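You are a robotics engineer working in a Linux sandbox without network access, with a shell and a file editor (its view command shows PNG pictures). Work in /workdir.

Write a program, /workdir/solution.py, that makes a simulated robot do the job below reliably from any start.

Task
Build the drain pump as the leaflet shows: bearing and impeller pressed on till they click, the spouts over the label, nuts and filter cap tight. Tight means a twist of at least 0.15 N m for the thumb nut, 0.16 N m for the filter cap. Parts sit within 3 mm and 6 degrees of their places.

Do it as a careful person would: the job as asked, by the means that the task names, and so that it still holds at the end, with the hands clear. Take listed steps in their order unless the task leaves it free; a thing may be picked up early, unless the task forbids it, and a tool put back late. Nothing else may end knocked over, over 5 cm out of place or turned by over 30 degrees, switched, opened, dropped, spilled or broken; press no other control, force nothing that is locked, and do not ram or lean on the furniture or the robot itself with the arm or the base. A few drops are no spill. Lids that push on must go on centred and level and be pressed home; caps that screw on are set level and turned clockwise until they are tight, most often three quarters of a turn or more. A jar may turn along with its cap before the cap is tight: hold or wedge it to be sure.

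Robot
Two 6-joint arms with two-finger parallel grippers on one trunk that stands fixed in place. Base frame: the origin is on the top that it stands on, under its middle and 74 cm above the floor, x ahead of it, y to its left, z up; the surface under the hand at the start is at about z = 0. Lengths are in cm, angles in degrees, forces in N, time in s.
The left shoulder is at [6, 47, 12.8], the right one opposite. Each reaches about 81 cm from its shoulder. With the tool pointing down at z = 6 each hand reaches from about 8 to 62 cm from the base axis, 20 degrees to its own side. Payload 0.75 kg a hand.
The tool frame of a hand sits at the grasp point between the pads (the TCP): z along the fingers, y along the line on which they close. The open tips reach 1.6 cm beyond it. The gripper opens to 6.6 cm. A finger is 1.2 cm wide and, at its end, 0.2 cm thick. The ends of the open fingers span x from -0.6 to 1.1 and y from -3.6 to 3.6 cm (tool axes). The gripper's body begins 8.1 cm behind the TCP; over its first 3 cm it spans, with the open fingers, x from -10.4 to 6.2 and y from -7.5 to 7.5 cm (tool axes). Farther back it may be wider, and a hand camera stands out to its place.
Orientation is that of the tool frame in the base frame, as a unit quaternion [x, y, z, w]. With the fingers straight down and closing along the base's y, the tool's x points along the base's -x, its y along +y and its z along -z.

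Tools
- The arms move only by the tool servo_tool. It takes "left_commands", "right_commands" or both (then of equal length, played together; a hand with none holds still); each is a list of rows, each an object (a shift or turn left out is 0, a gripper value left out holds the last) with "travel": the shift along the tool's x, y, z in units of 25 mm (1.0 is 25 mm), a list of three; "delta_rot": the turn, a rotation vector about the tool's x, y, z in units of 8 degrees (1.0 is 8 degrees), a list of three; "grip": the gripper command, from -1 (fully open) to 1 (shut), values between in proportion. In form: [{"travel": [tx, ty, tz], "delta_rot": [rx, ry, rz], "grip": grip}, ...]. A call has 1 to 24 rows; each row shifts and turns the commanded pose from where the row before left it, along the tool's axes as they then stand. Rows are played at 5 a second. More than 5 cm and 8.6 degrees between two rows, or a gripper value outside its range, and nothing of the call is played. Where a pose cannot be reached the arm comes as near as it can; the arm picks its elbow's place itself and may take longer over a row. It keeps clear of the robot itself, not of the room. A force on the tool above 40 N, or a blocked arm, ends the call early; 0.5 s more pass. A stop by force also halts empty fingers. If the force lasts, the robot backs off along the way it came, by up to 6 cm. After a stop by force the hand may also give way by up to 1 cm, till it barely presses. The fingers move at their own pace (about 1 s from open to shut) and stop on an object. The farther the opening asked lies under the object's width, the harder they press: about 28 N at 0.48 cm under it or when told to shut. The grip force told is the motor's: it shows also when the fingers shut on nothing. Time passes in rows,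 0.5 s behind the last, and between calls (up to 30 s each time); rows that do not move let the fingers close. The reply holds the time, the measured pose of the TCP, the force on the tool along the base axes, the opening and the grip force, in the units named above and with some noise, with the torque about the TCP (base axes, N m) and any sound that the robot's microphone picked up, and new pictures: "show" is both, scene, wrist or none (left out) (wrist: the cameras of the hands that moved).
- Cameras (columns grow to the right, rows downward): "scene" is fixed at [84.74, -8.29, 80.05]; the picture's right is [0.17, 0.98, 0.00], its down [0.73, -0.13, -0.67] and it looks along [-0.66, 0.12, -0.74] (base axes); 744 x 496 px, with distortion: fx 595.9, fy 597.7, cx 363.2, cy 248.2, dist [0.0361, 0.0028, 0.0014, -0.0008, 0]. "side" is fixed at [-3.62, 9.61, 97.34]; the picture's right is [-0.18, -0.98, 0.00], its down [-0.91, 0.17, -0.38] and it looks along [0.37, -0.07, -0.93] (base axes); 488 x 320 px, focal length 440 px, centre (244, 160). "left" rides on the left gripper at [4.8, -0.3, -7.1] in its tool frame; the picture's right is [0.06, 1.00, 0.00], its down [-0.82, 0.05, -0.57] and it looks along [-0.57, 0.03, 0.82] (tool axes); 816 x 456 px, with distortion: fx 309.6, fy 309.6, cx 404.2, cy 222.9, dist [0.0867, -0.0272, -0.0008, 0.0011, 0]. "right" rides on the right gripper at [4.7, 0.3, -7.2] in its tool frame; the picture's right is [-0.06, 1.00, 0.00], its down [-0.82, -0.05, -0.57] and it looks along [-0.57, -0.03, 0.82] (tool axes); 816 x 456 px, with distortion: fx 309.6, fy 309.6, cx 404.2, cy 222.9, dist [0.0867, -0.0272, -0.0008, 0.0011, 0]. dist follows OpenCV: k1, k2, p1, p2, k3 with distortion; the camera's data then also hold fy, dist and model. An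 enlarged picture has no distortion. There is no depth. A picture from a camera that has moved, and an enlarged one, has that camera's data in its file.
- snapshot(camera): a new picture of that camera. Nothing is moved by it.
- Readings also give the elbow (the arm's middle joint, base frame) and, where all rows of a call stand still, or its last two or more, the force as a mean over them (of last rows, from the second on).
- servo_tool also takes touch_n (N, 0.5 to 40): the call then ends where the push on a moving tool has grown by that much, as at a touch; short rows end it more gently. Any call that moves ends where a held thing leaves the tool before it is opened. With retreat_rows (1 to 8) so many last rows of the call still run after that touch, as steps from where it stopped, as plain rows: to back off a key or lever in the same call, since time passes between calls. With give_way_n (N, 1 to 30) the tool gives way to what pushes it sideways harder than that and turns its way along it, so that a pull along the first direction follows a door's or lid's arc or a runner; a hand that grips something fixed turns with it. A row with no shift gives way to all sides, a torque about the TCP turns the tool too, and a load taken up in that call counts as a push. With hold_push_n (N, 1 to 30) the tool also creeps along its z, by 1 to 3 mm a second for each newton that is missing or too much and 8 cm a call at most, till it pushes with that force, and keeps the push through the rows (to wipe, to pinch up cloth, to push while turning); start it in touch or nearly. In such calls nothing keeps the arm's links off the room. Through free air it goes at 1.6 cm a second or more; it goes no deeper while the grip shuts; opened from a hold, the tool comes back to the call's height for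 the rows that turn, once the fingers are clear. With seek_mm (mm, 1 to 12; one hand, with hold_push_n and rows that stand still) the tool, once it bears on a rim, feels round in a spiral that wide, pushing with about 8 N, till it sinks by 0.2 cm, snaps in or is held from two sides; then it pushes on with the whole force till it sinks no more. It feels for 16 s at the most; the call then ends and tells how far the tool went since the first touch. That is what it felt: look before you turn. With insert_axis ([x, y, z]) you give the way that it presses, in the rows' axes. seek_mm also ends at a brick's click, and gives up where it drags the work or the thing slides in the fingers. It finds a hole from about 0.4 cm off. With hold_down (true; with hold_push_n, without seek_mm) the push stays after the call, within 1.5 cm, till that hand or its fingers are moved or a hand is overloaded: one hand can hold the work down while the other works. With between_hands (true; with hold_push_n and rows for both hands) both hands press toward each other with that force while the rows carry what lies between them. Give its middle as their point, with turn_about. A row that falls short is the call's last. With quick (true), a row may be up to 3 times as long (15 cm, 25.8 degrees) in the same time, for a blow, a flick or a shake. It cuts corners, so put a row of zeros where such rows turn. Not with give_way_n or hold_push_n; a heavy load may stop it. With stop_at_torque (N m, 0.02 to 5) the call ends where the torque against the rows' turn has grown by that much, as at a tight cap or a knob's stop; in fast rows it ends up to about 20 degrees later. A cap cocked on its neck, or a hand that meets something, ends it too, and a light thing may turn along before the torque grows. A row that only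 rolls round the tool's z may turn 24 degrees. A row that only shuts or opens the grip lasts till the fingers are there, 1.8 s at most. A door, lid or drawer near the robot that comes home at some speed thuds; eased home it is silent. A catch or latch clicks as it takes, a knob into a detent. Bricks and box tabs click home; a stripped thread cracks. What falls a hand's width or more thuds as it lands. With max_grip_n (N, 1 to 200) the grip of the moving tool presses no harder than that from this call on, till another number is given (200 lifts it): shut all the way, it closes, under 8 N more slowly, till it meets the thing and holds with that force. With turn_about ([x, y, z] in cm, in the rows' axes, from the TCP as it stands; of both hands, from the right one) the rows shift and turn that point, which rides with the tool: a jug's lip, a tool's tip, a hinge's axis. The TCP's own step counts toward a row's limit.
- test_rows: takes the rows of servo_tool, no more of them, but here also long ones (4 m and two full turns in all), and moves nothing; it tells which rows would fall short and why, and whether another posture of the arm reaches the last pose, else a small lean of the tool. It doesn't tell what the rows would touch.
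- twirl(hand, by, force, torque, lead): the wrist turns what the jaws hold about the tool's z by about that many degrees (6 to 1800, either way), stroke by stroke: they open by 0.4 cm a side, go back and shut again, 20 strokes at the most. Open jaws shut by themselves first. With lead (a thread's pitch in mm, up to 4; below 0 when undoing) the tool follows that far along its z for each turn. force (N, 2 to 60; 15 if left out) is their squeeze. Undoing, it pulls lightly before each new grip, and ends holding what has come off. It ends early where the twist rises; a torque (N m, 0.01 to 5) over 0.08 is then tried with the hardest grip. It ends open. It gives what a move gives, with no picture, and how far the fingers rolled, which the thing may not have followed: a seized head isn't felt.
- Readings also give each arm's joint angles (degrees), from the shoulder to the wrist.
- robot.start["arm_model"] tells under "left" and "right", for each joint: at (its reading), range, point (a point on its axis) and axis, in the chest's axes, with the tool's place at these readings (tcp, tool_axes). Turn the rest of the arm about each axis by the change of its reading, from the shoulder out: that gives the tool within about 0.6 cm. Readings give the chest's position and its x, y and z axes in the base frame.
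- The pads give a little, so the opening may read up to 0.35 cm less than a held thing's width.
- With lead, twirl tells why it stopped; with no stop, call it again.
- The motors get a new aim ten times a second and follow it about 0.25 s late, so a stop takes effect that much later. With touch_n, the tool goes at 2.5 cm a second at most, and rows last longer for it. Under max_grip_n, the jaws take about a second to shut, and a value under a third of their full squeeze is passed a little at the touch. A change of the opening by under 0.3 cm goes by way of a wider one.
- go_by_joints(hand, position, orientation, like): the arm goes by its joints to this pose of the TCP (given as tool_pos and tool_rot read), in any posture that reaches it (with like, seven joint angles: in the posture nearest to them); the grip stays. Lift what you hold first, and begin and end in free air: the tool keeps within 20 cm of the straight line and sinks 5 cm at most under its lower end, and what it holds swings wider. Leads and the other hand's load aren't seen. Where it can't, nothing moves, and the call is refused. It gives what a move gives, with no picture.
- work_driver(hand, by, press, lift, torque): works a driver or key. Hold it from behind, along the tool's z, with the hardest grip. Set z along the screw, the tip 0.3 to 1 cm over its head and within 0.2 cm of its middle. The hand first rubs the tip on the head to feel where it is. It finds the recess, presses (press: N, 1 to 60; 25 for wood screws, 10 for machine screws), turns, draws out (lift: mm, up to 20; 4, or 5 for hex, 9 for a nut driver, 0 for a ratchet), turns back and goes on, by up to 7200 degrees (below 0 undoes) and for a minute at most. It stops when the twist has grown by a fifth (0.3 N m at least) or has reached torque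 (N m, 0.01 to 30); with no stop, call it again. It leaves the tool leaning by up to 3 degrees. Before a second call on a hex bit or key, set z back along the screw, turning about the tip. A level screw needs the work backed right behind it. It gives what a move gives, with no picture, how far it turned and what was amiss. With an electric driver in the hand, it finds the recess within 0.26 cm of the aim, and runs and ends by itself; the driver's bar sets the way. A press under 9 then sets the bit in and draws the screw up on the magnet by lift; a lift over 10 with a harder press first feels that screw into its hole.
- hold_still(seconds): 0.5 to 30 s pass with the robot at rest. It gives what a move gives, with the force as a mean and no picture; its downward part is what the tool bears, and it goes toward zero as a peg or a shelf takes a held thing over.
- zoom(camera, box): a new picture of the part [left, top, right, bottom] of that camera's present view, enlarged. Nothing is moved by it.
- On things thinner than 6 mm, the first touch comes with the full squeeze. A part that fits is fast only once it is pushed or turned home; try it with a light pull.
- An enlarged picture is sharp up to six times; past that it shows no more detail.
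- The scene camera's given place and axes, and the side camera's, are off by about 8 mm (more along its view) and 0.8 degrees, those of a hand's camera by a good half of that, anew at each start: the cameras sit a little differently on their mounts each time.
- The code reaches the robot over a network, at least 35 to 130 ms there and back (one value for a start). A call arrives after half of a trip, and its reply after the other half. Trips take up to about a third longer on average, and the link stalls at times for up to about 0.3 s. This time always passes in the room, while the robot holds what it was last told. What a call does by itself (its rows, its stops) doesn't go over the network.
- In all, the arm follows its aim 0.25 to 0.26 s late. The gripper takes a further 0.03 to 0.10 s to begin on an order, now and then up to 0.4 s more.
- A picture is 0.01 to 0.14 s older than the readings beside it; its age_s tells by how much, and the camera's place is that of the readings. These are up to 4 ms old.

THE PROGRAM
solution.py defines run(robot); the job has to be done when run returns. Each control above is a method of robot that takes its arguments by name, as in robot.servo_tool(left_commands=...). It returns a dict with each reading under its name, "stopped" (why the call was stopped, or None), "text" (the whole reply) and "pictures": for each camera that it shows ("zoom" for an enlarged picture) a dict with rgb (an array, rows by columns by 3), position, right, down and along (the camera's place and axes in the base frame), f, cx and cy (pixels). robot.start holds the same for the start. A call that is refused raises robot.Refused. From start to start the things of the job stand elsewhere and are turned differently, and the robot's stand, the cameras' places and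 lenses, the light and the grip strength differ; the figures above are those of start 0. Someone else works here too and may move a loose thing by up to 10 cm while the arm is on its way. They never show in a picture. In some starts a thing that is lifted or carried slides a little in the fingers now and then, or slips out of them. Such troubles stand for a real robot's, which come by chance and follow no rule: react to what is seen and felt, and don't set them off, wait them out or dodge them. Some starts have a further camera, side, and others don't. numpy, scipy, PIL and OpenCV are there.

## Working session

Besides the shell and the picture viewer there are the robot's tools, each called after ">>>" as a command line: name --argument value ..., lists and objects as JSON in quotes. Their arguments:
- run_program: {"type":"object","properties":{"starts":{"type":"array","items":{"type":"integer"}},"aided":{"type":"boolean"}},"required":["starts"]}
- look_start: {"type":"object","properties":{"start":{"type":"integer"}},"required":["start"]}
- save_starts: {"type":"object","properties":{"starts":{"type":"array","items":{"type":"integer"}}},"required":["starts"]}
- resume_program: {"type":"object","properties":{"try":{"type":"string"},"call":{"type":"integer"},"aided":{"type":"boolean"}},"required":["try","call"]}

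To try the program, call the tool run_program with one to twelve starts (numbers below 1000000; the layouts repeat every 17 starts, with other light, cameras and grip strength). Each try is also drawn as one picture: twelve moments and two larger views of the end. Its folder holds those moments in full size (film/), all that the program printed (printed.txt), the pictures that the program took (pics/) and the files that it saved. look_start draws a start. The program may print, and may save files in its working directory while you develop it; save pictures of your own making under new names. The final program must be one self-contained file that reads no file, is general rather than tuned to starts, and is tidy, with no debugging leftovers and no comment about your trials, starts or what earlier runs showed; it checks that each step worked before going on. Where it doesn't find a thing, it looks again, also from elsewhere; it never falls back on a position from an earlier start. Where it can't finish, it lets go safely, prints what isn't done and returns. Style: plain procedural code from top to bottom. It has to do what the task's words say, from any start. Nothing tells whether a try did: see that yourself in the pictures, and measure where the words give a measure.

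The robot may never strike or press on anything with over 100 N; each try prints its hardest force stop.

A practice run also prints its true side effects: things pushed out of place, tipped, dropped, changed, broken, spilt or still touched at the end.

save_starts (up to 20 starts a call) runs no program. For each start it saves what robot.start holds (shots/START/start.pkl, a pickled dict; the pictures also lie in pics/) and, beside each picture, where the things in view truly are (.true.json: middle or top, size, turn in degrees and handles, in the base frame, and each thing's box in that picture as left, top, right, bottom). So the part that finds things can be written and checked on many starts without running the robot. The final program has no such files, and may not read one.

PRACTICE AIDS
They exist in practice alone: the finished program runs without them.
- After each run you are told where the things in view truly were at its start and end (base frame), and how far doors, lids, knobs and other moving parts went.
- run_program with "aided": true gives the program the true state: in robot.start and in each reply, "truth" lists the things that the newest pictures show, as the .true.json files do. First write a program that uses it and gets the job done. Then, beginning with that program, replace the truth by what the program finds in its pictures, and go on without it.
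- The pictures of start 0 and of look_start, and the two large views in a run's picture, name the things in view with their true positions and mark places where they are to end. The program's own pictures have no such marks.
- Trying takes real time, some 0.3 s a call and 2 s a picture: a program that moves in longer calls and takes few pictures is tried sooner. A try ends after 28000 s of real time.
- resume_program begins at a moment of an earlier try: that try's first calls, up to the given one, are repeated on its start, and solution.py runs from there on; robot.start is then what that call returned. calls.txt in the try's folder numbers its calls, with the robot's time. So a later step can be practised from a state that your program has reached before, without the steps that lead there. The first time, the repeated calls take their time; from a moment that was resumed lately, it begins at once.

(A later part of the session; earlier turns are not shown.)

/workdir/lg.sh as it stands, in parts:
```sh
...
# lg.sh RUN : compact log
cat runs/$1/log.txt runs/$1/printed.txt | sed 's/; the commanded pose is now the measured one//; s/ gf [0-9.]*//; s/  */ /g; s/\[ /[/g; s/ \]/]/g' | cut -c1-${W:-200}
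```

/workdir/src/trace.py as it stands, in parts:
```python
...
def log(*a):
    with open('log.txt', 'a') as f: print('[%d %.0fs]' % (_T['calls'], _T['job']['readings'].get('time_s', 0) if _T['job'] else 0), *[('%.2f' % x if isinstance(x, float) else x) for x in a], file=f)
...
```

>>> run_program --starts '[7,0,1]' --aided true

```text
start 7: the program ran to its end; ended at 420 s after 303 calls; force stops 0; side effects: none; picture: runs/018_start7/film.png
truly, at the start (base frame, cm): pump motor middle [23.8, -3.5, 5.6], turned -166.0 degrees; magnet rotor middle [24.9, -22.1, 4.0], turned -50.0 degrees; seal ring middle [34.1, 14.8, 2.0], turned -91.0 degrees; pump housing middle [37.4, -24.3, 4.7], turned -91.0 degrees; fluff filter middle [29.3, 30.8, 3.5], turned 5.0 degrees; brass bearing middle [25.8, 23.4, 1.5], turned 54.0 degrees; impeller middle [18.1, 24.1, 1.7], turned 129.0 degrees; thumb nut middle [26.8, -42.6, 1.7], turned -94.0 degrees; thumb nut middle [40.6, 3.8, 1.7], turned -9.0 degrees; thumb nut middle [36.1, -15.0, 1.7], turned -113.0 degrees; filter cap middle [18.1, -35.8, 2.9], turned 109.0 degrees; drain pump kit board middle [42.3, -3.8, 0.9], turned -91.0 degrees; leaflet middle [59.4, -4.1, 14.2], turned -91.0 degrees
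truly, at the end (base frame, cm): pump motor middle [21.6, -7.3, 5.6], turned -27.0 degrees; magnet rotor middle [21.1, -8.3, 4.6], turned 136.0 degrees; seal ring middle [21.1, -8.3, 5.8], turned 79.0 degrees; pump housing middle [21.1, -8.3, 9.3], turned -27.0 degrees; fluff filter middle [29.3, 30.8, 3.5], turned 5.0 degrees; brass bearing middle [21.1, -8.3, 5.8], turned 171.0 degrees; impeller middle [21.1, -8.3, 7.2], turned -43.0 degrees; thumb nut middle [23.7, -3.3, 9.7], turned 100.0 degrees; thumb nut middle [40.6, 3.8, 1.7], turned -9.0 degrees; thumb nut middle [36.1, -15.0, 1.7], turned -113.0 degrees; filter cap middle [18.1, -35.8, 2.9], turned 109.0 degrees
Stopped because the nut won't come tight. Not done: nut, nut, nut, filter, cap.

start 0: the program ran to its end; ended at 511 s after 362 calls; force stops 0; side effects: none; picture: runs/018_start0/film.png
truly, at the start (base frame, cm): pump motor middle [27.2, 5.6, 5.6], turned 97.0 degrees; magnet rotor middle [27.6, 18.1, 4.0], turned -60.0 degrees; seal ring middle [34.3, 19.2, 2.0], turned -89.0 degrees; pump housing middle [40.6, -14.3, 4.7], turned -84.0 degrees; fluff filter middle [16.7, 34.2, 3.5], turned 163.0 degrees; brass bearing middle [34.7, 26.0, 1.5], turned 25.0 degrees; impeller middle [41.0, 19.5, 1.7], turned 29.0 degrees; thumb nut middle [22.3, -32.2, 1.7], turned 97.0 degrees; thumb nut middle [37.9, -3.2, 1.7], turned 132.0 degrees; thumb nut middle [16.9, -24.1, 1.7], turned 46.0 degrees; filter cap middle [24.1, -7.9, 2.9], turned -147.0 degrees; drain pump kit board middle [43.1, 0.8, 0.9], turned -89.0 degrees; leaflet middle [60.2, 1.1, 14.2], turned -89.0 degrees
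truly, at the end (base frame, cm): pump motor middle [27.4, -3.9, 5.6], turned 162.0 degrees; magnet rotor middle [27.7, -2.9, 4.6], turned -65.0 degrees; seal ring middle [27.7, -2.9, 5.8], turned -83.0 degrees; pump housing middle [27.8, -2.9, 9.3], turned 162.0 degrees; fluff filter middle [16.7, 34.2, 3.5], turned 163.0 degrees; brass bearing middle [27.8, -2.9, 5.8], turned 54.0 degrees; impeller middle [27.7, -2.9, 7.2], turned -4.0 degrees; thumb nut middle [24.0, 1.3, 9.7], turned 139.0 degrees; thumb nut middle [38.4, -5.2, 1.7], turned -151.0 degrees; thumb nut middle [16.9, -24.1, 1.7], turned 46.0 degrees; filter cap middle [27.6, -22.6, 2.9], turned -161.0 degrees
Stopped because the nut won't come tight. Not done: nut, nut, nut, filter, cap.

start 1: the program ran to its end; ended at 566 s after 408 calls; force stops 0; side effects: none; picture: runs/018_start1/film.png
truly, at the start (base frame, cm): pump motor middle [38.3, 6.5, 5.6], turned 145.0 degrees; magnet rotor middle [16.1, -1.7, 4.0], turned 35.0 degrees; seal ring middle [32.4, 21.6, 2.0], turned -89.0 degrees; pump housing middle [41.6, -28.7, 4.7], turned -73.0 degrees; fluff filter middle [40.3, 19.7, 3.5], turned -120.0 degrees; brass bearing middle [24.3, 11.4, 1.5], turned -61.0 degrees; impeller middle [25.2, 40.2, 1.7], turned -139.0 degrees; thumb nut middle [14.9, -17.4, 1.7], turned 71.0 degrees; thumb nut middle [18.5, 3.7, 1.7], turned -100.0 degrees; thumb nut middle [38.2, -8.7, 1.7], turned -124.0 degrees; filter cap middle [24.4, -32.3, 2.9], turned -105.0 degrees; drain pump kit board middle [41.2, 3.2, 0.9], turned -89.0 degrees; leaflet middle [58.3, 3.6, 14.2], turned -89.0 degrees
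truly, at the end (base frame, cm): pump motor middle [26.5, 4.1, 5.6], turned -86.0 degrees; magnet rotor middle [25.4, 3.9, 4.6], turned 52.0 degrees; seal ring middle [25.4, 4.0, 5.8], turned -99.0 degrees; pump housing middle [25.3, 4.0, 9.3], turned -86.0 degrees; fluff filter middle [40.3, 19.7, 3.5], turned -120.0 degrees; brass bearing middle [25.4, 4.0, 5.8], turned -50.0 degrees; impeller middle [25.4, 3.9, 7.2], turned 168.0 degrees; thumb nut middle [31.0, 4.4, 9.7], turned 2.0 degrees; thumb nut middle [23.0, -1.1, 9.7], turned -125.0 degrees; thumb nut middle [38.2, -8.7, 1.7], turned -124.0 degrees; filter cap middle [24.4, -32.3, 2.9], turned -105.0 degrees
Stopped because the nut won't come tight. Not done: nut, nut, filter, cap.
```

```bash
cd /workdir; grep -v TRUTH runs/018_start7/log.txt | sed 's/ q \[.*//; s/ gf [0-9.]*//' | awk '/CHECKPOINT nut/{exit} {print}' | cut -c1-135
```

```text
[10 0s]  #001 found motor s=0.64 n=1129 [23.6  -3.27  1.06] tilt 0.5
[10 0s]  #002 found housing s=0.75 n=750 [ 37.52 -25.2    1.18] tilt 0.5
[10 0s]  #003 found cap s=0.77 n=442 [ 17.84 -36.61   1.35] tilt 0.9
[10 0s]  #004 found ring s=0.85 n=279 [34.32 14.05  1.69] tilt 0.5
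[10 0s]  #005 found filter s=0.72 n=557 [29.33 30.11  1.08] tilt 1.2
[10 0s]  #006 found impeller s=0.67 n=430 [18.2  23.5   0.95] tilt 0.6
[10 0s]  #007 found bearing s=0.80 n=315 [25.91 22.75  1.06] tilt 1.1
[10 0s]  #008 found collar s=0.90 n=234 [24.66 10.7   0.94] tilt 1.0
[10 0s]  #009 found rotor s=0.84 n=227 [ 24.99 -23.21   0.92] tilt 0.9
[10 0s]  #010 found nut s=0.80 n=302 [40.84  2.94  0.95] tilt 0.8
[10 0s]  #011 found nut s=0.78 n=302 [ 36.29 -16.03   1.03] tilt 1.2
[10 0s]  #012 found nut s=0.77 n=298 [ 26.85 -43.96   0.92] tilt 0.3
[13 23s]  #013 fingers s=0.95 n=145 [35.87 39.97 19.26] tilt 159.2
[15 25s]  #014 fingers s=0.89 n=129 [36.07 39.82 18.93] tilt 159.7
[18 29s]  #015 fingers s=0.93 n=149 [ 35.88 -39.67  18.27] tilt 159.0
[20 30s]  #016 fingers s=0.91 n=133 [ 35.95 -39.99  18.53] tilt 159.4
[21 34s] VISIT right [23.56 -3.16  4.3 ] [ 21.37 -15.23  18.06]
[22 34s]  #017 rough motor s=0.72 n=982 [22.99 -2.86  0.39] tilt 1.7 d [-0.6   0.42 -0.67 -1.06 -0.48  4.96]
[23 34s]  #018 motor s=0.69 n=982 [23.   -2.86  0.4 ] tilt 1.6 d [-0.6   0.41 -0.66 -0.96 -0.45  5.  ]
[24 34s]  #019 collar
[25 34s]  #020 rough nut s=0.73 n=301 [ 36.1  -13.63   1.1 ] tilt 0.3 d [-0.19  2.4   0.07  0.62 -0.7  -0.15]
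[26 34s]  #021 nut s=0.75 n=301 [ 36.11 -13.62   1.08] tilt 0.3 d [-0.18  2.41  0.05  0.95 -0.71 -0.27]
[27 38s] VISIT right [ 36.37 -25.17   4.78] [ 29.83 -27.44  18.52]
[28 38s]  #022 rough housing s=0.76 n=712 [ 37.39 -23.35   0.94] tilt 0.2 d [-0.12  1.85 -0.24  0.54  0.02  4.83]
[29 38s]  #023 housing s=0.78 n=712 [ 37.39 -23.36   0.93] tilt 0.2 d [-0.13  1.84 -0.25  0.54  0.07  4.79]
[30 38s]  #024 rough rotor s=0.84 n=223 [ 24.52 -22.23   1.15] tilt 0.4 d [-0.47  0.98  0.24  1.14  0.45 -0.13]
[31 38s]  #025 rotor s=0.84 n=223 [ 24.52 -22.22   1.16] tilt 0.4 d [-0.47  0.98  0.25  1.16  0.45 -0.14]
[32 42s] VISIT right [ 17.85 -36.55   3.63] [ 12.48 -41.    18.15]
[33 42s]  #026 rough cap s=0.70 n=445 [ 17.81 -35.15   0.86] tilt 0.1 d [-0.03  1.46 -0.5   0.78 -0.36  4.7 ]
[34 42s]  #027 cap s=0.71 n=445 [ 17.82 -35.13   0.81] tilt 0.1 d [-0.03  1.47 -0.55  0.83 -0.25  4.85]
[35 42s]  #028 rough rotor s=0.82 n=226 [ 23.52 -20.91   0.86] tilt 0.3 d [-1.01  1.26 -0.05  0.21 -0.14  0.51]
[36 42s]  #029 rotor s=0.83 n=225 [ 23.49 -20.97   0.9 ] tilt 0.0 d [-1.04  1.2  -0.01 -0.02 -0.03 -0.97]
[37 46s] VISIT left [34.32 14.05  1.94] [28.35 24.66 17.55]
[38 46s]  #030 rough ring s=0.83 n=278 [33.98 15.68  1.48] tilt 1.9 d [-0.33  1.63 -0.21  0.6   2.14  0.51]
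[39 46s]  #031 ring s=0.85 n=278 [33.96 15.68  1.48] tilt 2.0 d [-0.36  1.63 -0.22  0.74  2.19  0.53]
[40 46s]  #032 rough bearing s=0.78 n=272 [25.24 23.79  1.11] tilt 8.2 d [-0.67  1.04  0.06 -6.4   3.04  0.65]
[41 46s]  #033 bearing s=0.91 n=293 [25.27 23.96  1.19] tilt 2.2 d [-0.64  1.21  0.13  1.05  2.02 -3.52]
[42 46s]  #034 rough nut s=0.84 n=293 [42.02  5.15  0.84] tilt 0.7 d [ 1.18  2.22 -0.11  1.28 -0.56 -0.75]
[43 46s]  #035 nut s=0.84 n=294 [41.99  5.2   0.88] tilt 0.9 d [ 1.15  2.26 -0.07  1.48 -0.49 -0.72]
[44 50s] VISIT left [29.38 30.13  3.29] [23.98 34.57 17.96]
[45 50s]  #036 ring s=0.86 n=277 [35.47 15.64  1.47] tilt 0.3 d [ 0.33  0.15 -0.12  0.19  0.11 -0.21]
[46 50s]  #037 rough filter s=0.76 n=524 [29.78 31.19  0.94] tilt 0.7 d [ 0.45  1.08 -0.13  0.67 -0.5   0.55]
[47 50s]  #038 filter s=0.75 n=521 [29.83 31.18  0.93] tilt 0.0 d [ 0.5   1.07 -0.15  0.51 -1.15  0.95]
[48 50s]  #039 rough impeller s=0.83 n=420 [18.72 24.38  0.79] tilt 0.3 d [ 0.52  0.87 -0.16  0.63  0.19  0.87]
[49 50s]  #040 impeller s=0.82 n=420 [18.72 24.38  0.79] tilt 0.3 d [ 0.53  0.87 -0.16  0.71  0.21  0.83]
[50 50s]  #041 bearing s=0.83 n=311 [26.4  23.79  0.88] tilt 0.5 d [-0.01  0.01 -0.02  0.23  0.42  2.04]
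[52 56s] VISIT right [ 26.86 -43.97   1.78] [ 19.7  -43.91  17.2 ]
[53 56s]  #042 cap s=0.67 n=404 [ 18.26 -35.51   0.93] tilt 0.1 d [ 0.02  0.01  0.13 -0.04  0.09 -0.37]
[54 56s]  #043 rotor s=0.84 n=219 [ 25.02 -21.86   1.05] tilt 0.4 d [ 0.01 -0.01  0.14  0.36 -0.05 -0.6 ]
[55 56s]  #044 rough nut s=0.78 n=300 [ 27.05 -42.41   1.03] tilt 0.4 d [ 0.2   1.56  0.11 -0.48  0.04  0.06]
[56 56s]  #045 nut s=0.78 n=300 [ 27.05 -42.41   1.02] tilt 0.5 d [ 0.2   1.55  0.1  -0.69 -0.12  0.14]
[56 56s] CHECKPOINT motor real 134 cpu 26
[56 56s] SITE [23.  0.] 165.00 39 []
[56 56s] RELOCATE motor left 0.51 lean 0.00 tool tilt 0.06
[58 62s]  #046 rough motor s=0.78 n=853 [24.31 -2.19  0.99] tilt 0.2 d [ 0.64  0.05  0.11 -0.08  0.27  0.16]
[59 62s]  #047 motor s=0.78 n=853 [24.31 -2.19  0.99] tilt 0.2 d [ 0.64  0.06  0.11 -0.08  0.27  0.16]
[61 65s]    down [23.98 -2.38  5.64] left [23.97 -2.34  5.74] axis [-0.01  0.18] gap 6.61 F [1.3, -1.3, 2.9] T [0.09, 0.09, -0.01]
[62 67s]    shut left [23.99 -2.37  5.66] axis [-0.12  0.41] gap 5.37 F [-0.4, 3.1, 1.6] T [-0.15, -0.08, -0.04]
[64 68s]  #048 held motor s=0.67 n=706 [23.93 -2.07  3.02] tilt 0.8 d [ 0.05 -0.11 -0.01 -0.52 -0.38  0.16]
[66 71s]  #049 held motor s=0.63 n=710 [22.83  0.1   3.02] tilt 0.4 d [-0.01 -0.    0.   -0.05  0.15 -0.06]
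[68 74s]    set down left [22.92 -0.15  0.93] axis [0.05 0.41] gap 5.37 F [-0.7, 2.8, -1.3] T [0.09, 0.16, 0.06]
[71 77s]  #050 motor s=0.76 n=832 [22.96 -0.03  0.93] tilt 0.2 d [ 0.04  0.13  0.03 -0.16  0.09  0.05]
[71 77s] CHECKPOINT rotor real 168 cpu 28
[71 77s] FIT rotor right
[74 84s]  #051 rotor s=0.81 n=222 [ 25.29 -21.99   0.96] tilt 0.3 d [ 0.05  0.05  0.04 -0.05 -0.3   0.08]
[76 87s]    down [ 25.25 -22.     6.11] right [ 25.33 -21.97   6.1 ] axis [-0.13 -0.27] gap 2.55 F [1.0, 0.4, 3.5] T [-0.09, 0.08, -0.0
[77 88s]    shut right [ 25.35 -21.92   6.06] axis [-0.27 -0.48] gap 0.46 F [0.6, 1.6, 5.4] T [-0.12, 0.04, -0.11]
[80 94s]  #052 held rotor s=0.62 n=177 [23.06  0.06  7.68] tilt 0.6 d [ 0.01 -0.    0.03  0.55 -0.24  0.  ]
[81 94s]  #053 motor s=0.74 n=601 [22.93 -0.05  0.78] tilt 0.2 d [-0.01 -0.02 -0.13 -0.11 -0.17 -0.07]
[84 98s]    trimmed [22.92 -0.06  5.48] right [22.94  0.02  6.14] axis [-0.02  0.14] gap 0.49 F [0.9, 3.2, -3.2] T [-0.09, 0.03, -0.09]
[85 100s]    entered 0.02 right [23.06  0.09  5.49] axis [-0.23 -1.06] gap 0.49 F [2.3, 9.4, 7.7] T [-0.24, 0.07, -0.06]
[86 110s]    ! servo_tool stopped in row 3 (right hand): it sank and bears again, or is held from two sides; the commanded pose is now 
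[86 110s]    sought -3.99 right [23.01  0.19  1.48] axis [-0.53 -3.63] gap 0.49 F [1.5, 3.6, 2.5] T [-0.17, 0.05, 0.02]
[87 111s]    pressed -0.01 right [22.97  0.3   1.46] axis [-0.39 -3.8 ] gap 0.49 F [0.3, 2.6, 10.8] T [-0.24, -0.02, -0.06]
[91 114s]  #054 motor s=0.68 n=511 [22.94 -0.06  0.83] tilt 0.2 d [ 0.02  0.01 -0.06 -0.07 -0.12 -0.04]
[92 114s]  #055 fitted rotor s=0.61 n=128 [22.92 -0.12  1.43] tilt 1.3 d [-0.01 -0.05 -0.06 -1.3  -0.01 -0.02]
[92 114s] MISFIT rotor felt [ 0.05 -0.36 -0.03] seen (array([-0.  ,  0.06, -0.06]), np.float64(1.3))
[92 114s] CHECKPOINT bearing real 237 cpu 30
[92 114s] FIT bearing left
[95 121s]  #056 bearing s=0.88 n=310 [26.27 23.54  0.94] tilt 0.3 d [-0.05 -0.06  0.05 -0.05  0.24 -0.21]
[97 124s]    down [26.23 23.58  1.39] left [26.21 23.58  1.36] axis [-0.   -0.03] gap 4.18 F [0.9, 0.1, 2.5] T [0.05, 0.05, 0.02]
[98 125s]    shut left [26.19 23.58  1.35] axis [0.04 0.07] gap 2.58 F [2.0, -0.1, 4.9] T [0.02, 0.07, 0.04]
[101 129s]  #057 held bearing s=0.82 n=263 [22.97  0.25  9.48] tilt 0.8 d [-0.02 -0.07  0.    0.22 -0.08 -0.01]
[102 129s]  #058 motor s=0.76 n=643 [22.87  0.03  0.9 ] tilt 0.2 d [-0.02  0.07  0.01 -0.11  0.22  0.05]
[103 131s]    trimmed [22.88  0.03  7.7 ] left [22.88 -0.1   8.43] axis [0.07 0.13] gap 2.58 F [2.1, -6.7, 0.1] T [0.06, -0.03, 0.04]
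[104 133s]    entered -1.22 left [22.9   0.04  6.48] axis [ 0.04 -0.18] gap 2.58 F [5.0, -12.9, -0.1] T [0.02, 0.11, -0.03]
[105 135s]    ! servo_tool None ['heard: snap']
[105 135s]    pressed 0.02 left [22.88 -0.06  5.17] axis [-0.1   0.58] gap 2.58 F [-2.7, 4.1, 6.7] T [0.09, 0.11, -0.06]
[109 138s]  #059 motor s=0.72 n=768 [22.86  0.03  0.9 ] tilt 0.2 d [-0.01  0.    0.01 -0.02  0.15  0.06]
[110 138s]  #060 fitted bearing s=0.83 n=294 [22.9   0.04  5.2 ] tilt 0.4 d [ 0.02  0.01  0.04 -0.4   0.01  0.  ]
[110 138s] MISFIT bearing felt [-0.04  0.08  0.02] seen (array([-0.01, -0.02,  0.04]), np.float64(0.4))
[110 138s] CHECKPOINT impeller real 288 cpu 31
[110 138s] FIT impeller left
[112 143s]  #061 impeller s=0.83 n=409 [18.57 24.34  0.88] tilt 0.2 d [-0.    0.07  0.1   0.02 -0.26  0.08]
[114 146s]    down [18.6  24.31  1.47] left [18.61 24.3   1.42] axis [-0.05 -0.39] gap 3.19 F [0.4, 0.6, 4.0] T [0.1, 0.0, -0.09]
[115 147s]    shut left [18.65 24.28  1.39] axis [-0.13 -0.46] gap 1.54 F [1.6, -1.1, 5.0] T [-0.02, 0.05, 0.0]
[118 152s]  #062 held impeller s=0.73 n=314 [22.99  0.22  9.44] tilt 1.0 d [ 0.01 -0.05  0.    0.77  0.04  0.05]
[119 152s]  #063 motor s=0.75 n=489 [22.89  0.02  0.9 ] tilt 0.2 d [-0.   -0.    0.    0.04  0.12  0.02]
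[121 155s]    trimmed [22.9   0.02  7.7 ] left [22.92 -0.1   8.35] axis [ 0.12 -0.01] gap 1.51 F [1.2, -4.4, -2.0] T [0.04, -0.04, -0.0
[122 157s]    entered -1.01 left [22.89 -0.02  6.69] axis [ 0.15 -0.17] gap 1.51 F [3.7, -12.2, 0.6] T [0.03, 0.04, -0.06]
[123 159s]    ! servo_tool None ['heard: snap']
[123 159s]    pressed -0.02 left [22.93 -0.1   6.38] axis [-0.1   0.45] gap 1.51 F [1.7, -5.3, 11.7] T [0.33, 0.13, 0.03]
[127 162s]  #064 motor s=0.73 n=580 [22.9   0.03  0.91] tilt 0.2 d [ 0.01  0.01  0.01  0.01  0.12 -0.  ]
[128 162s]  #065 fitted impeller s=0.80 n=413 [22.91  0.02  6.39] tilt 0.2 d [-0.01 -0.   -0.02 -0.2  -0.11 75.05]
[128 162s] MISFIT impeller felt [-0.06  0.12 -0.02] seen (array([ 0.01,  0.01, -0.02]), np.float64(0.3))
[128 162s] CHECKPOINT ring real 331 cpu 33
[128 162s] FIT ring left
[130 166s]  #066 ring s=0.82 n=270 [34.51 14.89  1.6 ] tilt 0.2 d [-0.09 -0.01  0.1   0.07 -0.04  0.29]
[132 169s]    trimmed [34.59 14.89  1.98] left [34.65 14.74  2.58] axis [-0.09 -0.19] gap 6.55 F [-5.8, 6.2, 0.5] T [-0.1, 0.0, -0.01]
[133 171s]    down [34.59 14.89  1.5 ] left [34.67 14.83  1.58] axis [ 0.13 -0.27] gap 6.55 F [6.3, -8.0, -1.4] T [0.09, 0.04, -0.03]
[134 173s]    shut left [34.71 14.86  1.6 ] axis [0.05 0.13] gap 6.09 F [4.8, -6.1, 0.0] T [0.13, 0.04, 0.02]
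[137 178s]  #067 held ring s=0.78 n=263 [22.9   0.06  8.5 ] tilt 1.2 d [ 0.02 -0.02  0.08 -0.27 -0.19  0.  ]
[138 178s]  #068 motor s=0.68 n=408 [22.96 -0.02  0.91] tilt 0.2 d [ 0.   -0.03  0.01  0.1   0.1  -0.01]
[140 181s]    trimmed [22.97 -0.03  6.3 ] left [22.98 -0.1   6.88] axis [0.07 0.43] gap 6.09 F [-1.5, 4.2, 0.1] T [0.08, 0.11, 0.03]
[141 183s]    entered -0.81 left [22.97 -0.13  5.49] axis [-0.03 -0.14] gap 6.09 F [1.1, 0.2, 4.4] T [0.07, 0.07, -0.03]
[142 184s]    pressed -0.03 left [22.96 -0.13  5.46] axis [-0.09  0.01] gap 6.09 F [2.0, -2.3, 12.9] T [-0.11, 0.35, -0.07]
[146 187s]  #069 motor s=0.68 n=566 [22.96 -0.03  0.91] tilt 0.2 d [-0.01 -0.    0.01  0.08  0.08  0.04]
[147 187s]  #070 fitted ring s=0.67 n=173 [22.94 -0.06  5.5 ] tilt 0.4 d [-0.03 -0.02  0.01  0.26 -0.37 -0.  ]
[147 187s] MISFIT ring felt [-0.02  0.11 -0.03] seen (array([0.02, 0.03, 0.01]), np.float64(0.4))
[147 187s] CHECKPOINT housing real 374 cpu 35
[147 187s] FIT housing right
[150 196s]  #071 housing s=0.77 n=525 [ 37.8  -24.12   0.91] tilt 0.2 d [-0.11  0.17  0.02  0.22  0.04 -0.02]
[152 199s]    down [ 37.93 -24.23   6.91] right [ 37.82 -24.22   6.81] axis [-0.11  0.04] gap 6.61 F [1.6, 1.2, 3.1] T [-0.02, 0.09, 0.
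[153 201s]    shut right [ 37.81 -24.22   6.77] axis [-0.14 -0.07] gap 4.87 F [2.5, 0.5, 5.6] T [0.02, 0.07, 0.01]
[157 209s]  #072 held housing s=0.69 n=452 [23.25 -0.13  8.81] tilt 1.3 d [-0.05 -0.05  0.01 -0.38  0.09 -0.08]
[158 209s]  #073 motor s=0.79 n=175 [23.01 -0.05  0.81] tilt 0.1 d [ 0.01 -0.02 -0.1  -0.13 -0.14 -0.01]
[163 215s]    trimmed [22.99 -0.06  7.09] right [23.07  0.28  7.93] axis [-0.22 -0.96] gap 4.87 F [3.0, 9.9, -1.4] T [-0.08, 0.05, 0.03
[164 217s]    entered -1.08 right [23.   -0.2   6.01] axis [-0.1   0.47] gap 4.87 F [5.3, 15.3, 1.7] T [-0.02, 0.09, 0.07]
[165 218s]    pressed -0.04 right [23.01 -0.2   5.41] axis [-0.22  0.17] gap 4.87 F [3.4, 6.9, 10.5] T [-0.11, 0.34, 0.05]
[169 222s]  #074 motor s=0.79 n=196 [22.99 -0.08  0.81] tilt 0.1 d [-0.01 -0.01 -0.08 -0.04 -0.04 -0.01]
[170 222s]  #075 fitted housing s=0.74 n=493 [22.99 -0.17  5.36] tilt 0.2 d [ 0.01 -0.08 -0.08 -0.04 -0.14 -0.06]
[170 222s] MISFIT housing felt [-0.04  0.13 -0.04] seen (array([-0.03,  0.08, -0.08]), np.float64(0.1))
```

```bash
cd /workdir && cat > nl.sh <<'EOF'
#!/bin/sh
# nl.sh RUN from_call to_call : compact log
awk -v a=$2 -v b=${3:-99999} '{n=substr($1,2)+0; if(n>=a&&n<=b)print}' runs/$1/log.txt | sed 's/ gf [0-9.]*//; s/servo_tool stopped//; s/; the commanded pose is now the measured one//; s/np.float64//g; s/array//g; s/ q \[.* \([-0-9.]*\) *\]$/ q6 \1/; s/  */ /g' | grep -v "TRUTH [a-z]" | cut -c1-${W:-190}
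EOF
chmod +x nl.sh; ./nl.sh 018_start7 171 262
```

```text
[172 228s] #076 nut s=0.69 n=302 [ 27.14 -42.58 0.96] tilt 0.4 d [-0.02 -0.04 0.06 0.44 0.1 -2.27]
[174 231s] down [ 27.16 -42.56 1.56] right [ 27.15 -42.62 1.48] axis [ 0. -0.01] gap 3.77 F [-0.4, 0.9, 1.6] T [0.05, -0.02, -0.1] q6 -1.2
[175 232s] shut right [ 27.14 -42.66 1.45] axis [ 0.14 -0.21] gap 2.00 F [2.4, 2.5, 3.9] T [-0.05, 0.1, -0.07] q6 -1.8
[178 237s] #077 held nut s=0.72 n=246 [21.3 -5.67 11.46] tilt 1.1 d [-0.04 -0.02 0.09 0.27 0.38 -0.01]
[179 237s] #078 motor s=0.81 n=337 [23.01 -0.04 0.78] tilt 0.4 d [ 0.04 0.05 -0.11 0.38 -0.15 -0.02]
[183 242s] trimmed [21.52 -5.51 10.17] right [21.58 -5.47 10.75] axis [ 0.04 -0.2 ] gap 2.00 F [1.4, 2.5, -2.8] T [-0.11, 0.04, -0.09] q6 -5.5
[184 244s] entered -0.69 right [21.5 -5.5 9.48] axis [-0.14 0.39] gap 2.00 F [2.7, 7.9, 3.9] T [-0.26, 0.19, 0.06] q6 -4.8
[185 245s] pressed -0.01 right [21.5 -5.48 9.47] axis [-0.37 -0.24] gap 2.00 F [-0.3, -0.2, 15.2] T [-0.36, 0.12, 0.03] q6 -4.8
[189 249s] #079 motor s=0.79 n=450 [23.03 0.01 0.81] tilt 0.3 d [ 0.03 0.09 -0.07 0.16 -0.09 -0. ]
[190 249s] #080 fitted nut s=0.70 n=296 [21.53 -5.43 9.52] tilt 0.5 d [-0.01 0.01 0.03 -0.59 -0.1 -0.01]
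[190 249s] MISFIT nut felt [ 0.02 -0.02 -0.01] seen (([ 0.01, -0. , 0.03]), (0.6))
[193 252s] trimmed [21.54 -5.44 11.13] right [21.5 -5.78 11.68] axis [-0.25 0.12] gap 3.80 F [-1.2, -0.5, 1.0] T [0.08, 0.02, 0.01] q6 -4.9
[194 255s] straddle [21.46 -5.73 9.83] right [21.48 -5.7 9.91] axis [ 0.18 -0.25] gap 3.80 F [3.3, 9.5, 1.0] T [-0.14, -0.03, -0.04] q6 -5.5
[196 257s] first right [21.32 -5.61 9.89] axis [-0.04 -0.75] gap 2.00 F [1.9, 5.6, 8.1] T [-0.39, 0.04, 0.11] q6 38.7
[200 262s] back [21.7 -5.7 9.83] right [21.82 -5.82 9.71] axis [0.07 0.06] gap 2.81 F [-0.6, -0.9, -4.4] T [0.09, -0.01, 0.1] q6 -51.9
[201 263s] spin right [21.24 -5.67 9.82] axis [0.09 0.01] gap 2.09 F [2.1, 3.9, 0.6] T [-0.21, -0.14, 0.1] q6 39.5
[202 263s] ! snapshot None ['taken']
[202 263s] TRUTH ('motor', [22.3, -1.1, 5.6], 165.0) ('b nut', [21.1, -5.5, 10.3], -168.0)
[203 269s] spin right [21.35 -5.58 10.04] axis [-0.13 -0.42] gap 2.09 F [0.1, 2.0, -0.1] T [-0.06, -0.19, 0.08] q6 39.6
[204 269s] ! snapshot None ['taken']
[204 269s] TRUTH ('motor', [22.2, -1.2, 5.6], 165.0) ('b nut', [21.1, -5.5, 10.2], -29.0)
[205 274s] spin right [21.38 -5.53 10.13] axis [-0.21 -0.56] gap 2.00 F [0.3, -1.0, 0.5] T [-0.02, -0.23, 0.06] q6 39.8
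[206 274s] ! snapshot None ['taken']
[206 274s] TRUTH ('motor', [22.3, -1.1, 5.6], 165.0) ('b nut', [21.1, -5.5, 10.2], 101.0)
[207 280s] spin right [21.39 -5.54 10.18] axis [-0.21 -0.56] gap 2.00 F [-1.5, -1.1, 0.0] T [-0.04, -0.21, 0.09] q6 39.7
[208 280s] ! snapshot None ['taken']
[208 280s] TRUTH ('motor', [22.2, -1.2, 5.6], 165.0) ('b nut', [21.1, -5.5, 10.1], -116.0)
[209 285s] spin right [21.49 -5.5 10.23] axis [-0.54 -0.66] gap 2.06 F [3.0, 5.5, -0.6] T [-0.14, 0.01, 0.12] q6 39.8
[210 285s] ! snapshot None ['taken']
[210 285s] TRUTH ('motor', [22.3, -1.1, 5.6], 165.0) ('b nut', [21.2, -5.4, 10.0], 19.0)
[211 290s] spin right [21.43 -5.52 10.27] axis [-0.43 -0.63] gap 2.00 F [-0.9, -1.9, -0.2] T [-0.09, -0.13, 0.13] q6 39.6
[212 290s] ! snapshot None ['taken']
[212 290s] TRUTH ('motor', [22.3, -1.1, 5.6], 165.0) ('b nut', [21.1, -5.5, 10.0], 171.0)
[213 296s] spin right [21.51 -5.49 10.32] axis [-0.5 -0.77] gap 2.03 F [1.1, 2.1, -0.3] T [-0.03, -0.24, 0.11] q6 39.8
[214 296s] ! snapshot None ['taken']
[214 296s] TRUTH ('motor', [22.3, -1.1, 5.6], 165.0) ('b nut', [21.1, -5.4, 9.9], -48.0)
[215 301s] spin right [21.45 -5.52 10.34] axis [-0.29 -0.7 ] gap 2.00 F [0.5, -0.1, 1.0] T [-0.21, -0.05, 0.12] q6 39.5
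[216 301s] ! snapshot None ['taken']
[216 301s] TRUTH ('motor', [22.3, -1.1, 5.6], 165.0) ('b nut', [21.2, -5.4, 9.8], 101.0)
[217 307s] spin right [21.51 -5.53 10.35] axis [-0.4 -0.73] gap 2.00 F [1.5, 3.7, -0.2] T [-0.13, -0.02, 0.11] q6 39.9
[218 307s] ! snapshot None ['taken']
[218 307s] TRUTH ('motor', [22.3, -1.1, 5.6], 166.0) ('b nut', [21.2, -5.4, 9.8], -115.0)
[219 312s] spin right [21.49 -5.54 10.38] axis [-0.4 -0.73] gap 2.00 F [0.9, 1.7, 0.1] T [0.01, -0.01, 0.1] q6 39.7
[220 312s] ! snapshot None ['taken']
[220 312s] TRUTH ('motor', [22.4, -1.1, 5.6], 166.0) ('b nut', [21.2, -5.4, 9.7], 30.0)
[221 318s] spin right [21.47 -5.43 10.6 ] axis [-0.37 -1.21] gap 0.00 F [0.6, 1.6, 0.0] T [0.07, 0.04, 0.03] q6 39.8
[222 318s] ! snapshot None ['taken']
[222 318s] TRUTH ('motor', [22.4, -1.1, 5.6], 166.0) ('b nut', [21.2, -5.4, 9.7], 2.0)
[225 321s] #081 motor s=0.81 n=474 [23.17 0.11 0.87] tilt 0.1 d [ 0.15 0.13 -0.02 0.04 -0.03 0.67]
[226 321s] #082 fitted nut s=0.75 n=263 [21.71 -5.36 8.96] tilt 0.7 d [-0.04 -0.03 0.05 -0.58 0.46 -0.05]
[226 321s] FASTENED nut False (([0.03, 0.04, 0.05]), (0.7))
[229 326s] trimmed [21.75 -5.33 11.14] right [21.61 -5.58 11.79] axis [0.13 0. ] gap 3.80 F [-1.4, -1.9, 0.8] T [0.12, -0.03, 0.04] q6 -6.3
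[230 328s] straddle [21.67 -5.62 9.84] right [21.88 -5.59 9.86] axis [-0.11 0.11] gap 3.80 F [3.4, 10.0, 0.1] T [-0.06, 0.11, 0.09] q6 -5.8
[232 331s] first right [21.71 -5.52 9.78] axis [-0.47 -0.52] gap 2.00 F [1.7, 5.2, 7.4] T [-0.22, 0.13, 0.19] q6 38.7
[236 335s] back [21.91 -5.58 9.84] right [22.14 -5.63 9.97] axis [0.07 0.32] gap 2.81 F [-1.1, -3.3, -3.5] T [0.12, 0.01, 0.06] q6 -52.4
[237 337s] spin right [21.35 -5.2 9.99] axis [-0.2 -0.2] gap 2.00 F [-1.5, -1.9, -1.1] T [0.08, 0.02, 0.32] q6 38.9
[238 337s] ! snapshot None ['taken']
[238 337s] TRUTH ('motor', [25.2, -3.5, 5.6], 111.0) ('b nut', [21.1, -5.1, 9.7], -111.0)
[239 343s] spin right [21.65 -5.27 10.19] axis [-0.25 -0.45] gap 0.00 F [0.0, 2.5, -2.4] T [0.11, 0.01, 0.07] q6 38.8
[240 343s] ! snapshot None ['taken']
[240 343s] TRUTH ('motor', [25.8, -2.2, 5.6], 105.0) ('b nut', [21.4, -3.4, 9.7], -117.0)
[243 346s] #083 motor s=0.13 n=464 [22.5 -0.02 0.78] tilt 0.1 d [-0.66 -0.12 -0.11 0.06 0.04 0.5 ]
[244 346s] #084 rough motor s=0.16 n=330 [28.47 -2.73 0.93] tilt 0.3 d [ 5.31 -2.83 0.03 0.26 0.15 19.22]
[245 346s] #085 motor s=0.23 n=367 [27.33 -2.02 0.86] tilt 0.8 d [ 4.17 -2.11 -0.03 0.38 -0.62 22.62]
[245 346s] LOSE motor [23.16 0.1 0.89]
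[255 346s] #086 found motor s=0.68 n=1018 [26.9 -2.67 1.09] tilt 0.6
[256 353s] VISIT right [27.39 -2.47 6.38] [ 21.56 -12.82 19.32]
[257 353s] #087 rough motor s=0.74 n=874 [27.35 -1.74 0.82] tilt 0.2 d [ 0.45 0.92 -0.27 0.69 0.03 -0.01]
[258 353s] #088 motor s=0.74 n=874 [27.34 -1.75 0.81] tilt 0.2 d [ 0.45 0.92 -0.28 0.69 0.04 -0.01]
[259 353s] #089 collar
[260 353s] #090 nut s=0.74 n=292 [41.11 3.79 0.89] tilt 0.0 d [ 0.05 -0.29 -0.01 -0.04 0.03 -0.05]
[261 353s] #091 nut s=0.73 n=301 [ 36.54 -14.98 0.96] tilt 0.3 d [-0.05 -0.01 0.05 0.22 -0.19 1. ]
[262 357s] VISIT right [21.84 -3.25 9.77] [ 15.82 -13.74 19.95]
```

```bash
cd /workdir && grep -n CHECKPOINT runs/018_start1/log.txt | tail -3; W=150 ./nl.sh 018_start1 200 290 | grep -v "snapshot" | sed 's/axis \[[^]]*\]//' 
```

```text
147:[160 201s] CHECKPOINT housing real 387 cpu 34
165:[181 230s] CHECKPOINT nut real 442 cpu 36
267:[277 374s] CHECKPOINT nut real 775 cpu 42
[200 257s] #081 fitted nut s=0.86 n=295 [20.72 -3.73 9.56] tilt 0.3 d [ 0.01 -0.05 0.04 -0.29 0.13 -0. ]
[200 257s] MISFIT nut felt [ 0.1 -0.12 -0.02] seen (([-0.04, 0.03, 0.04]), (0.3))
[203 262s] trimmed [20.71 -3.68 11.14] right [20.53 -3.81 11.85]  gap 3.81 F [1.8, -0.2, 3.1] T [-0.11, 0.0, 0.13] q6 
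[204 264s] straddle [20.5 -3.89 9.84] right [20.47 -3.84 9.85]  gap 3.81 F [2.2, 8.0, 0.1] T [-0.07, 0.01, -0.12] q6 26.6
[206 266s] first right [20.43 -3.74 9.69]  gap 2.07 F [0.8, 1.2, 6.0] T [-0.16, 0.1, 0.14] q6 70.9
[210 271s] back [20.72 -3.98 9.84] right [20.73 -3.86 9.92]  gap 2.79 F [-0.3, -1.9, -3.6] T [0.08, -0.09, 0.09] q6 -19.6
[211 272s] spin right [20.31 -3.5 9.95]  gap 2.01 F [-0.1, -4.1, -0.1] T [-0.05, -0.08, 0.14] q6 
[212 272s] TRUTH ('motor', [25.9, 0.0, 5.6], -107.0) ('b nut', [20.8, -3.5, 10.3], 106.0)
[213 278s] spin right [20.16 -3.3 10.09]  gap 2.07 F [-0.1, 2.0, 0.5] T [0.08, -0.1, 0.09] q6 72.3
[214 278s] TRUTH ('motor', [25.8, 0.1, 5.6], -108.0) ('b nut', [20.6, -3.3, 10.2], -85.0)
[215 283s] spin right [20.08 -3.29 10.09]  gap 2.01 F [0.9, 3.0, 0.7] T [0.04, -0.02, 0.12] q6 71.9
[216 283s] TRUTH ('motor', [25.8, 0.1, 5.6], -108.0) ('b nut', [20.6, -3.3, 10.2], 72.0)
[217 289s] spin right [20.12 -3.32 10.09]  gap 2.04 F [0.7, 3.2, -0.1] T [0.03, -0.08, 0.11] q6 
[218 289s] TRUTH ('motor', [25.9, 0.1, 5.6], -108.0) ('b nut', [20.7, -3.3, 10.1], -138.0)
[219 294s] spin right [20.12 -3.34 10.1 ]  gap 2.01 F [0.3, 2.0, 0.0] T [0.01, -0.05, 0.08] q6 
[220 294s] TRUTH ('motor', [25.9, 0.1, 5.6], -108.0) ('b nut', [20.7, -3.3, 10.0], -1.0)
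[221 300s] spin right [20.11 -3.39 10.11]  gap 2.04 F [-0.5, 0.2, -0.6] T [-0.14, 0.06, 0.1] q6 71.8
[222 300s] TRUTH ('motor', [25.8, 0.0, 5.6], -108.0) ('b nut', [20.6, -3.4, 10.0], 150.0)
[223 305s] spin right [20.13 -3.39 10.14]  gap 2.07 F [-2.2, -8.0, -0.7] T [0.09, -0.11, 0.11] q6 72.1
[224 305s] TRUTH ('motor', [25.8, 0.0, 5.6], -108.0) ('b nut', [20.6, -3.4, 9.9], -61.0)
[225 310s] spin right [20.08 -3.31 10.18]  gap 2.04 F [1.2, 4.1, -0.6] T [0.07, -0.01, 0.12] q6 71.9
[226 310s] TRUTH ('motor', [25.8, 0.1, 5.6], -108.0) ('b nut', [20.6, -3.3, 9.9], 80.0)
[227 316s] spin right [20.07 -3.31 10.17]  gap 2.04 F [-1.1, 1.3, -0.6] T [-0.03, -0.11, 0.13] q6 71.9
[228 316s] TRUTH ('motor', [25.8, 0.1, 5.6], -108.0) ('b nut', [20.6, -3.3, 9.8], -138.0)
[229 321s] spin right [20.09 -3.3 10.18]  gap 2.01 F [-1.1, -2.5, 0.4] T [0.01, -0.07, 0.14] q6 71.9
[230 321s] TRUTH ('motor', [25.9, 0.1, 5.6], -108.0) ('b nut', [20.6, -3.3, 9.7], 0.0)
[231 327s] ! in row 24 (right hand): the held thing left the tool []
[231 327s] spin right [19.75 -3.27 10.21]  gap 0.00 F [-0.2, 3.1, 1.1] T [-0.09, 0.04, -0.11] q6 45.9
[232 327s] TRUTH ('b nut', [21.5, -2.4, 9.7], -147.0)
[236 331s] back [20.5 -3.89 9.84] right [19.62 -3.52 9.76]  gap 2.79 F [-2.3, -9.6, -1.0] T [0.11, 0.01, 0.07] q6 27.7
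[238 334s] tighten 0.03 right [19.64 -3.29 9.74]  gap 0.00 F [0.2, -2.2, 7.0] T [-0.2, 0.01, 0.14] q6 34.9
[239 334s] tighten -0.02 right [19.59 -3.19 9.67]  gap 0.00 F [-1.0, -1.7, 9.4] T [-0.22, -0.02, 0.09] q6 
[240 335s] tighten -0.02 right [19.48 -3.07 9.51]  gap 0.00 F [0.3, 0.2, 7.3] T [-0.15, -0.06, 0.09] q6 48.7
[241 336s] tighten -0.00 right [19.44 -2.97 9.4 ]  gap 0.00 F [0.7, 2.9, 9.9] T [-0.17, -0.05, 0.11] q6 55.6
[245 341s] back [20.72 -3.98 9.84] right [19.75 -3.39 10.04]  gap 2.79 F [1.0, 5.3, -2.1] T [-0.11, 0.03, 0.12] q6 -18.3
[246 343s] spin right [19.49 -2.95 10.32]  gap 0.00 F [0.6, 1.5, -1.5] T [-0.13, 0.0, 0.1] q6 73.2
[247 343s] TRUTH ('b nut', [21.4, -1.5, 9.7], -149.0)
[250 345s] #082 motor s=0.17 n=461 [25.55 0.45 1. ] tilt 1.0 d [ 0.84 0.19 0.1 -0.44 -0.81 0.05]
[251 345s] #083 rough motor s=0.66 n=493 [25.54 1.96 0.87] tilt 0.2 d [ 0.83 1.7 -0.03 -0.16 -0.05 -7.44]
[252 345s] #084 motor s=0.65 n=492 [25.54 1.95 0.91] tilt 0.2 d [ 0.84 1.69 0.02 -0.11 -0.04 -7.41]
[253 345s] #085 fitted nut s=0.79 n=161 [21.09 -1.43 8.91] tilt 0.5 d [ 0.01 -0.01 -0.02 0.07 0.49 -0. ]
[253 345s] FASTENED nut False (([-0.01, -0. , -0.02]), (0.5))
[256 352s] trimmed [21.08 -1.42 11.15] right [20.8 -1.59 11.71]  gap 3.81 F [-0.3, 2.4, 3.1] T [-0.09, 0.01, 0.07] q6 34.7
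[257 354s] straddle [20.84 -1.6 9.85] right [21. -1.54 10.08]  gap 3.81 F [1.9, 7.8, 1.5] T [-0.07, 0.1, -0.1] q6 34.3
[259 357s] first right [21.03 -1.39 9.85]  gap 2.04 F [0.0, -2.4, 0.4] T [0.04, -0.1, 0.21] q6 78.3
[262 360s] back [21.05 -1.72 9.85] right [21.23 -1.88 9.62]  gap 2.82 F [-2.7, -9.7, -1.3] T [0.07, 0.03, -0.14] q6 
[263 362s] ! in row 4 (right hand): the torque grew by the amount asked []
[263 362s] spin right [20.9 -1.6 9.6]  gap 2.01 F [-0.7, -1.9, -0.7] T [0.04, -0.1, -0.24] q6 46.5
[264 362s] TRUTH ('motor', [27.2, 1.1, 5.6], -117.0) ('b nut', [21.5, -1.5, 9.7], -155.0)
[268 366s] back [20.84 -1.6 9.85] right [21.15 -1.69 9.76]  gap 2.79 F [-0.5, -0.1, -2.8] T [0.1, 0.03, 0.11] q6 34.4
[270 368s] tighten -0.07 right [21.22 -1.49 9.75]  gap 2.04 F [1.3, 2.0, 6.4] T [-0.27, 0.02, 0.05] q6 41.5
[271 369s] tighten 0.20 right [21.31 -1.45 9.77]  gap 2.01 F [2.2, 3.3, 10.1] T [-0.3, 0.09, 0.32] q6 47.7
[272 370s] tighten 0.24 right [21.35 -1.4 9.75]  gap 2.07 F [-0.6, -3.9, 3.1] T [-0.14, 0.02, 0.36] q6 54.5
[273 371s] tighten 0.14 right [21.45 -1.38 9.67]  gap 2.07 F [0.2, 0.7, 10.0] T [-0.3, 0.08, 0.26] q6 61.9
[276 374s] #086 motor s=0.74 n=616 [25.97 1.68 0.85] tilt 0.2 d [ 0.43 -0.29 -0.05 -0.12 -0. -4.11]
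[277 374s] #087 fitted nut s=0.76 n=295 [21.26 -1.38 8.95] tilt 0.8 d [ 0. -0. 0.03 0.47 0.64 -0.02]
[277 374s] FASTENED nut True (([-0. , 0. , 0.03]), (0.8))
[277 374s] CHECKPOINT nut real 775 cpu 42
[277 374s] FIT nut right
[279 379s] #088 nut s=0.78 n=302 [ 14.59 -17.32 0.98] tilt 0.2 d [ 0.03 -0.05 -0. -0.17 0.18 4.64]
[281 382s] down [ 14.62 -17.27 1.59] right [ 14.69 -17.21 1.46]  gap 3.77 F [1.6, 0.9, 3.3] T [-0.06, 0.1, 0.09] q6 -6.8
[282 383s] shut right [ 14.72 -17.21 1.42]  gap 2.07 F [0.6, 0.1, 5.8] T [-0.07, 0.07, 0.04] q6 -6.5
[285 389s] #089 held nut s=0.70 n=269 [30.9 -0.74 12.11] tilt 1.1 d [-0.02 -0. -0.02 -0.23 0.49 0.02]
[286 389s] #090 motor s=0.87 n=205 [26. 1.72 0.89] tilt 0.1 d [ 0.01 0.03 -0.01 -0.03 0.14 0. ]
[289 393s] trimmed [31.01 -0.8 10.2 ] right [31.01 -0.76 10.8 ]  gap 2.07 F [2.7, 6.9, -2.5] T [-0.07, 0.07, -0.1] q6 58.5
[290 395s] entered -0.68 right [31.03 -0.84 9.52]  gap 2.04 F [6.9, 10.7, 2.6] T [-0.15, 0.17, 0.09] q6 58.4
```

```bash
cd /workdir && for s in 0 1; do grep "MISFIT\|entered\|sought\|RELOCATE\|LOSE\|FASTENED\|SITE" runs/018_start$s/log.txt | sed 's/ gap.*//; s/np.float64//g; s/array//g; s/  */ /g' | cut -c1-130; done; grep -h "torque" runs/018_start*/log.txt | cut -c1-200
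```

```text
[54 58s] SITE [23. 0.] 135.00 39 ['cap']
[54 58s] RELOCATE cap right 0.50 lean 0.00 tool tilt 0.01
[68 78s] SITE [23. 0.] 135.00 39 []
[68 78s] RELOCATE motor left 0.50 lean 0.00 tool tilt 0.06
[97 123s] entered -1.29 left [23.01 -0.13 4.2 ] axis [-0.08 -0.24]
[103 129s] MISFIT rotor felt [-0.18 0.02 0.03] seen (([ 0. , -0.04, -0.06]), (0.9))
[115 149s] entered -1.01 left [23.12 -0.13 6.69] axis [-0.09 -0.27]
[131 165s] MISFIT bearing felt [-0.1 -0.06 0.04] seen (([0.01, 0.02, 0.04]), (0.4))
[143 183s] entered -0.18 left [23. -0.38 7.52] axis [-0.36 0.5 ]
[144 186s] sought -1.32 left [23.03 -0.32 6.37] axis [-0.26 1. ]
[150 191s] MISFIT impeller felt [-0.15 -0. -0.03] seen (([-0.02, 0.01, -0. ]), (0.2))
[163 213s] entered -0.63 left [23. -0.34 5.67] axis [-0.2 0.18]
[169 219s] MISFIT ring felt [-0.13 0.03 -0.06] seen (([-0. , 0.04, -0.01]), (0.5))
[184 249s] entered -1.06 right [23.1 -0.13 6.04] axis [0.08 0.02]
[190 253s] MISFIT housing felt [-0.06 -0.13 -0.03] seen (([-0.03, -0.05, -0.04]), (0.0))
[203 276s] entered 0.07 right [21.71 5.49 10.26] axis [-0.18 -1.22]
[204 286s] sought -0.66 right [21.62 5.42 9.53] axis [-0.43 -2.41]
[210 292s] MISFIT nut felt [0.04 0.03 0.01] seen (([-0.05, 0.02, 0.05]), (0.3))
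[260 398s] LOSE motor [22.99 -0.15 0.9 ]
[278 412s] FASTENED nut False (([0.03, 0.04, 0.01]), (0.8))
[310 449s] FASTENED nut False (([0. , 0.07, 0.01]), (0.5))
[343 493s] LOSE motor [17.72 -2.78 0.91]
[361 507s] FASTENED nut False (([-0.03, 0.04, 0.01]), (0.6))
[54 52s] SITE [24.5 0. ] -105.00 39 ['nut']
[54 52s] RELOCATE nut right 0.51 lean 0.00 tool tilt 0.65
[67 72s] SITE [24.5 0. ] -105.00 39 []
[67 72s] RELOCATE motor left 0.51 lean 0.00 tool tilt 0.01
[95 116s] entered -1.14 left [24.73 -0.08 4.35] axis [ 0.13 -0.22]
[101 122s] MISFIT rotor felt [0.15 0.02 0.14] seen (([ 0. , -0.02, -0.11]), (0.8))
[112 138s] entered -1.52 left [24.67 0.06 6.19] axis [ 0.24 -0.43]
[118 143s] MISFIT bearing felt [ 0.11 -0.07 0.04] seen (([-0.02, 0.01, 0.07]), (0.5))
[133 167s] entered -1.09 left [24.64 0.02 6.61] axis [-0.32 0.12]
[139 172s] MISFIT impeller felt [ 0.12 -0.06 -0. ] seen (([-0.06, -0.01, -0. ]), (0.1))
[154 195s] entered -0.76 left [24.65 -0.02 5.54] axis [-0.03 0.48]
[160 201s] MISFIT ring felt [ 0.06 -0.04 0.04] seen (([-0.03, -0.01, 0.01]), (0.1))
[175 225s] entered -1.13 right [24.66 0. 5.98] axis [0.11 0.49]
[181 230s] MISFIT housing felt [-0.09 -0.03 -0.08] seen (([-0.04, -0.06, -0.04]), (0.1))
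[193 249s] entered -0.08 right [20.76 -3.82 10.11] axis [-0.42 -0.74]
[194 252s] sought -0.70 right [20.74 -3.75 9.49] axis [-0.51 -0.8 ]
[200 257s] MISFIT nut felt [ 0.1 -0.12 -0.02] seen (([-0.04, 0.03, 0.04]), (0.3))
[253 345s] FASTENED nut False (([-0.01, -0. , -0.02]), (0.5))
[277 374s] FASTENED nut True (([-0. , 0. , 0.03]), (0.8))
[290 395s] entered -0.68 right [31.03 -0.84 9.52] axis [ 0. -0.1]
[296 400s] MISFIT nut felt [ 0. 0.03 -0.01] seen (([0.01, 0.01, 0.04]), (0.6))
[341 486s] FASTENED nut False (([0.05, 0. , 0.04]), (0.5))
[375 526s] FASTENED nut False (([0. , 0. , 0.03]), (0.3))
[407 560s] FASTENED nut False (([-0.01, 0.01, 0.05]), (0.2))
[322 475s]    ! servo_tool stopped in row 24 (right hand): the torque grew by the amount asked; the commanded pose is now the measured one []
[263 362s]    ! servo_tool stopped in row 4 (right hand): the torque grew by the amount asked; the commanded pose is now the measured one []
[354 508s]    ! servo_tool stopped in row 9 (right hand): the torque grew by the amount asked; the commanded pose is now the measured one []
[387 543s]    ! servo_tool stopped in row 4 (right hand): the torque grew by the amount asked; the commanded pose is now the measured one []
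```

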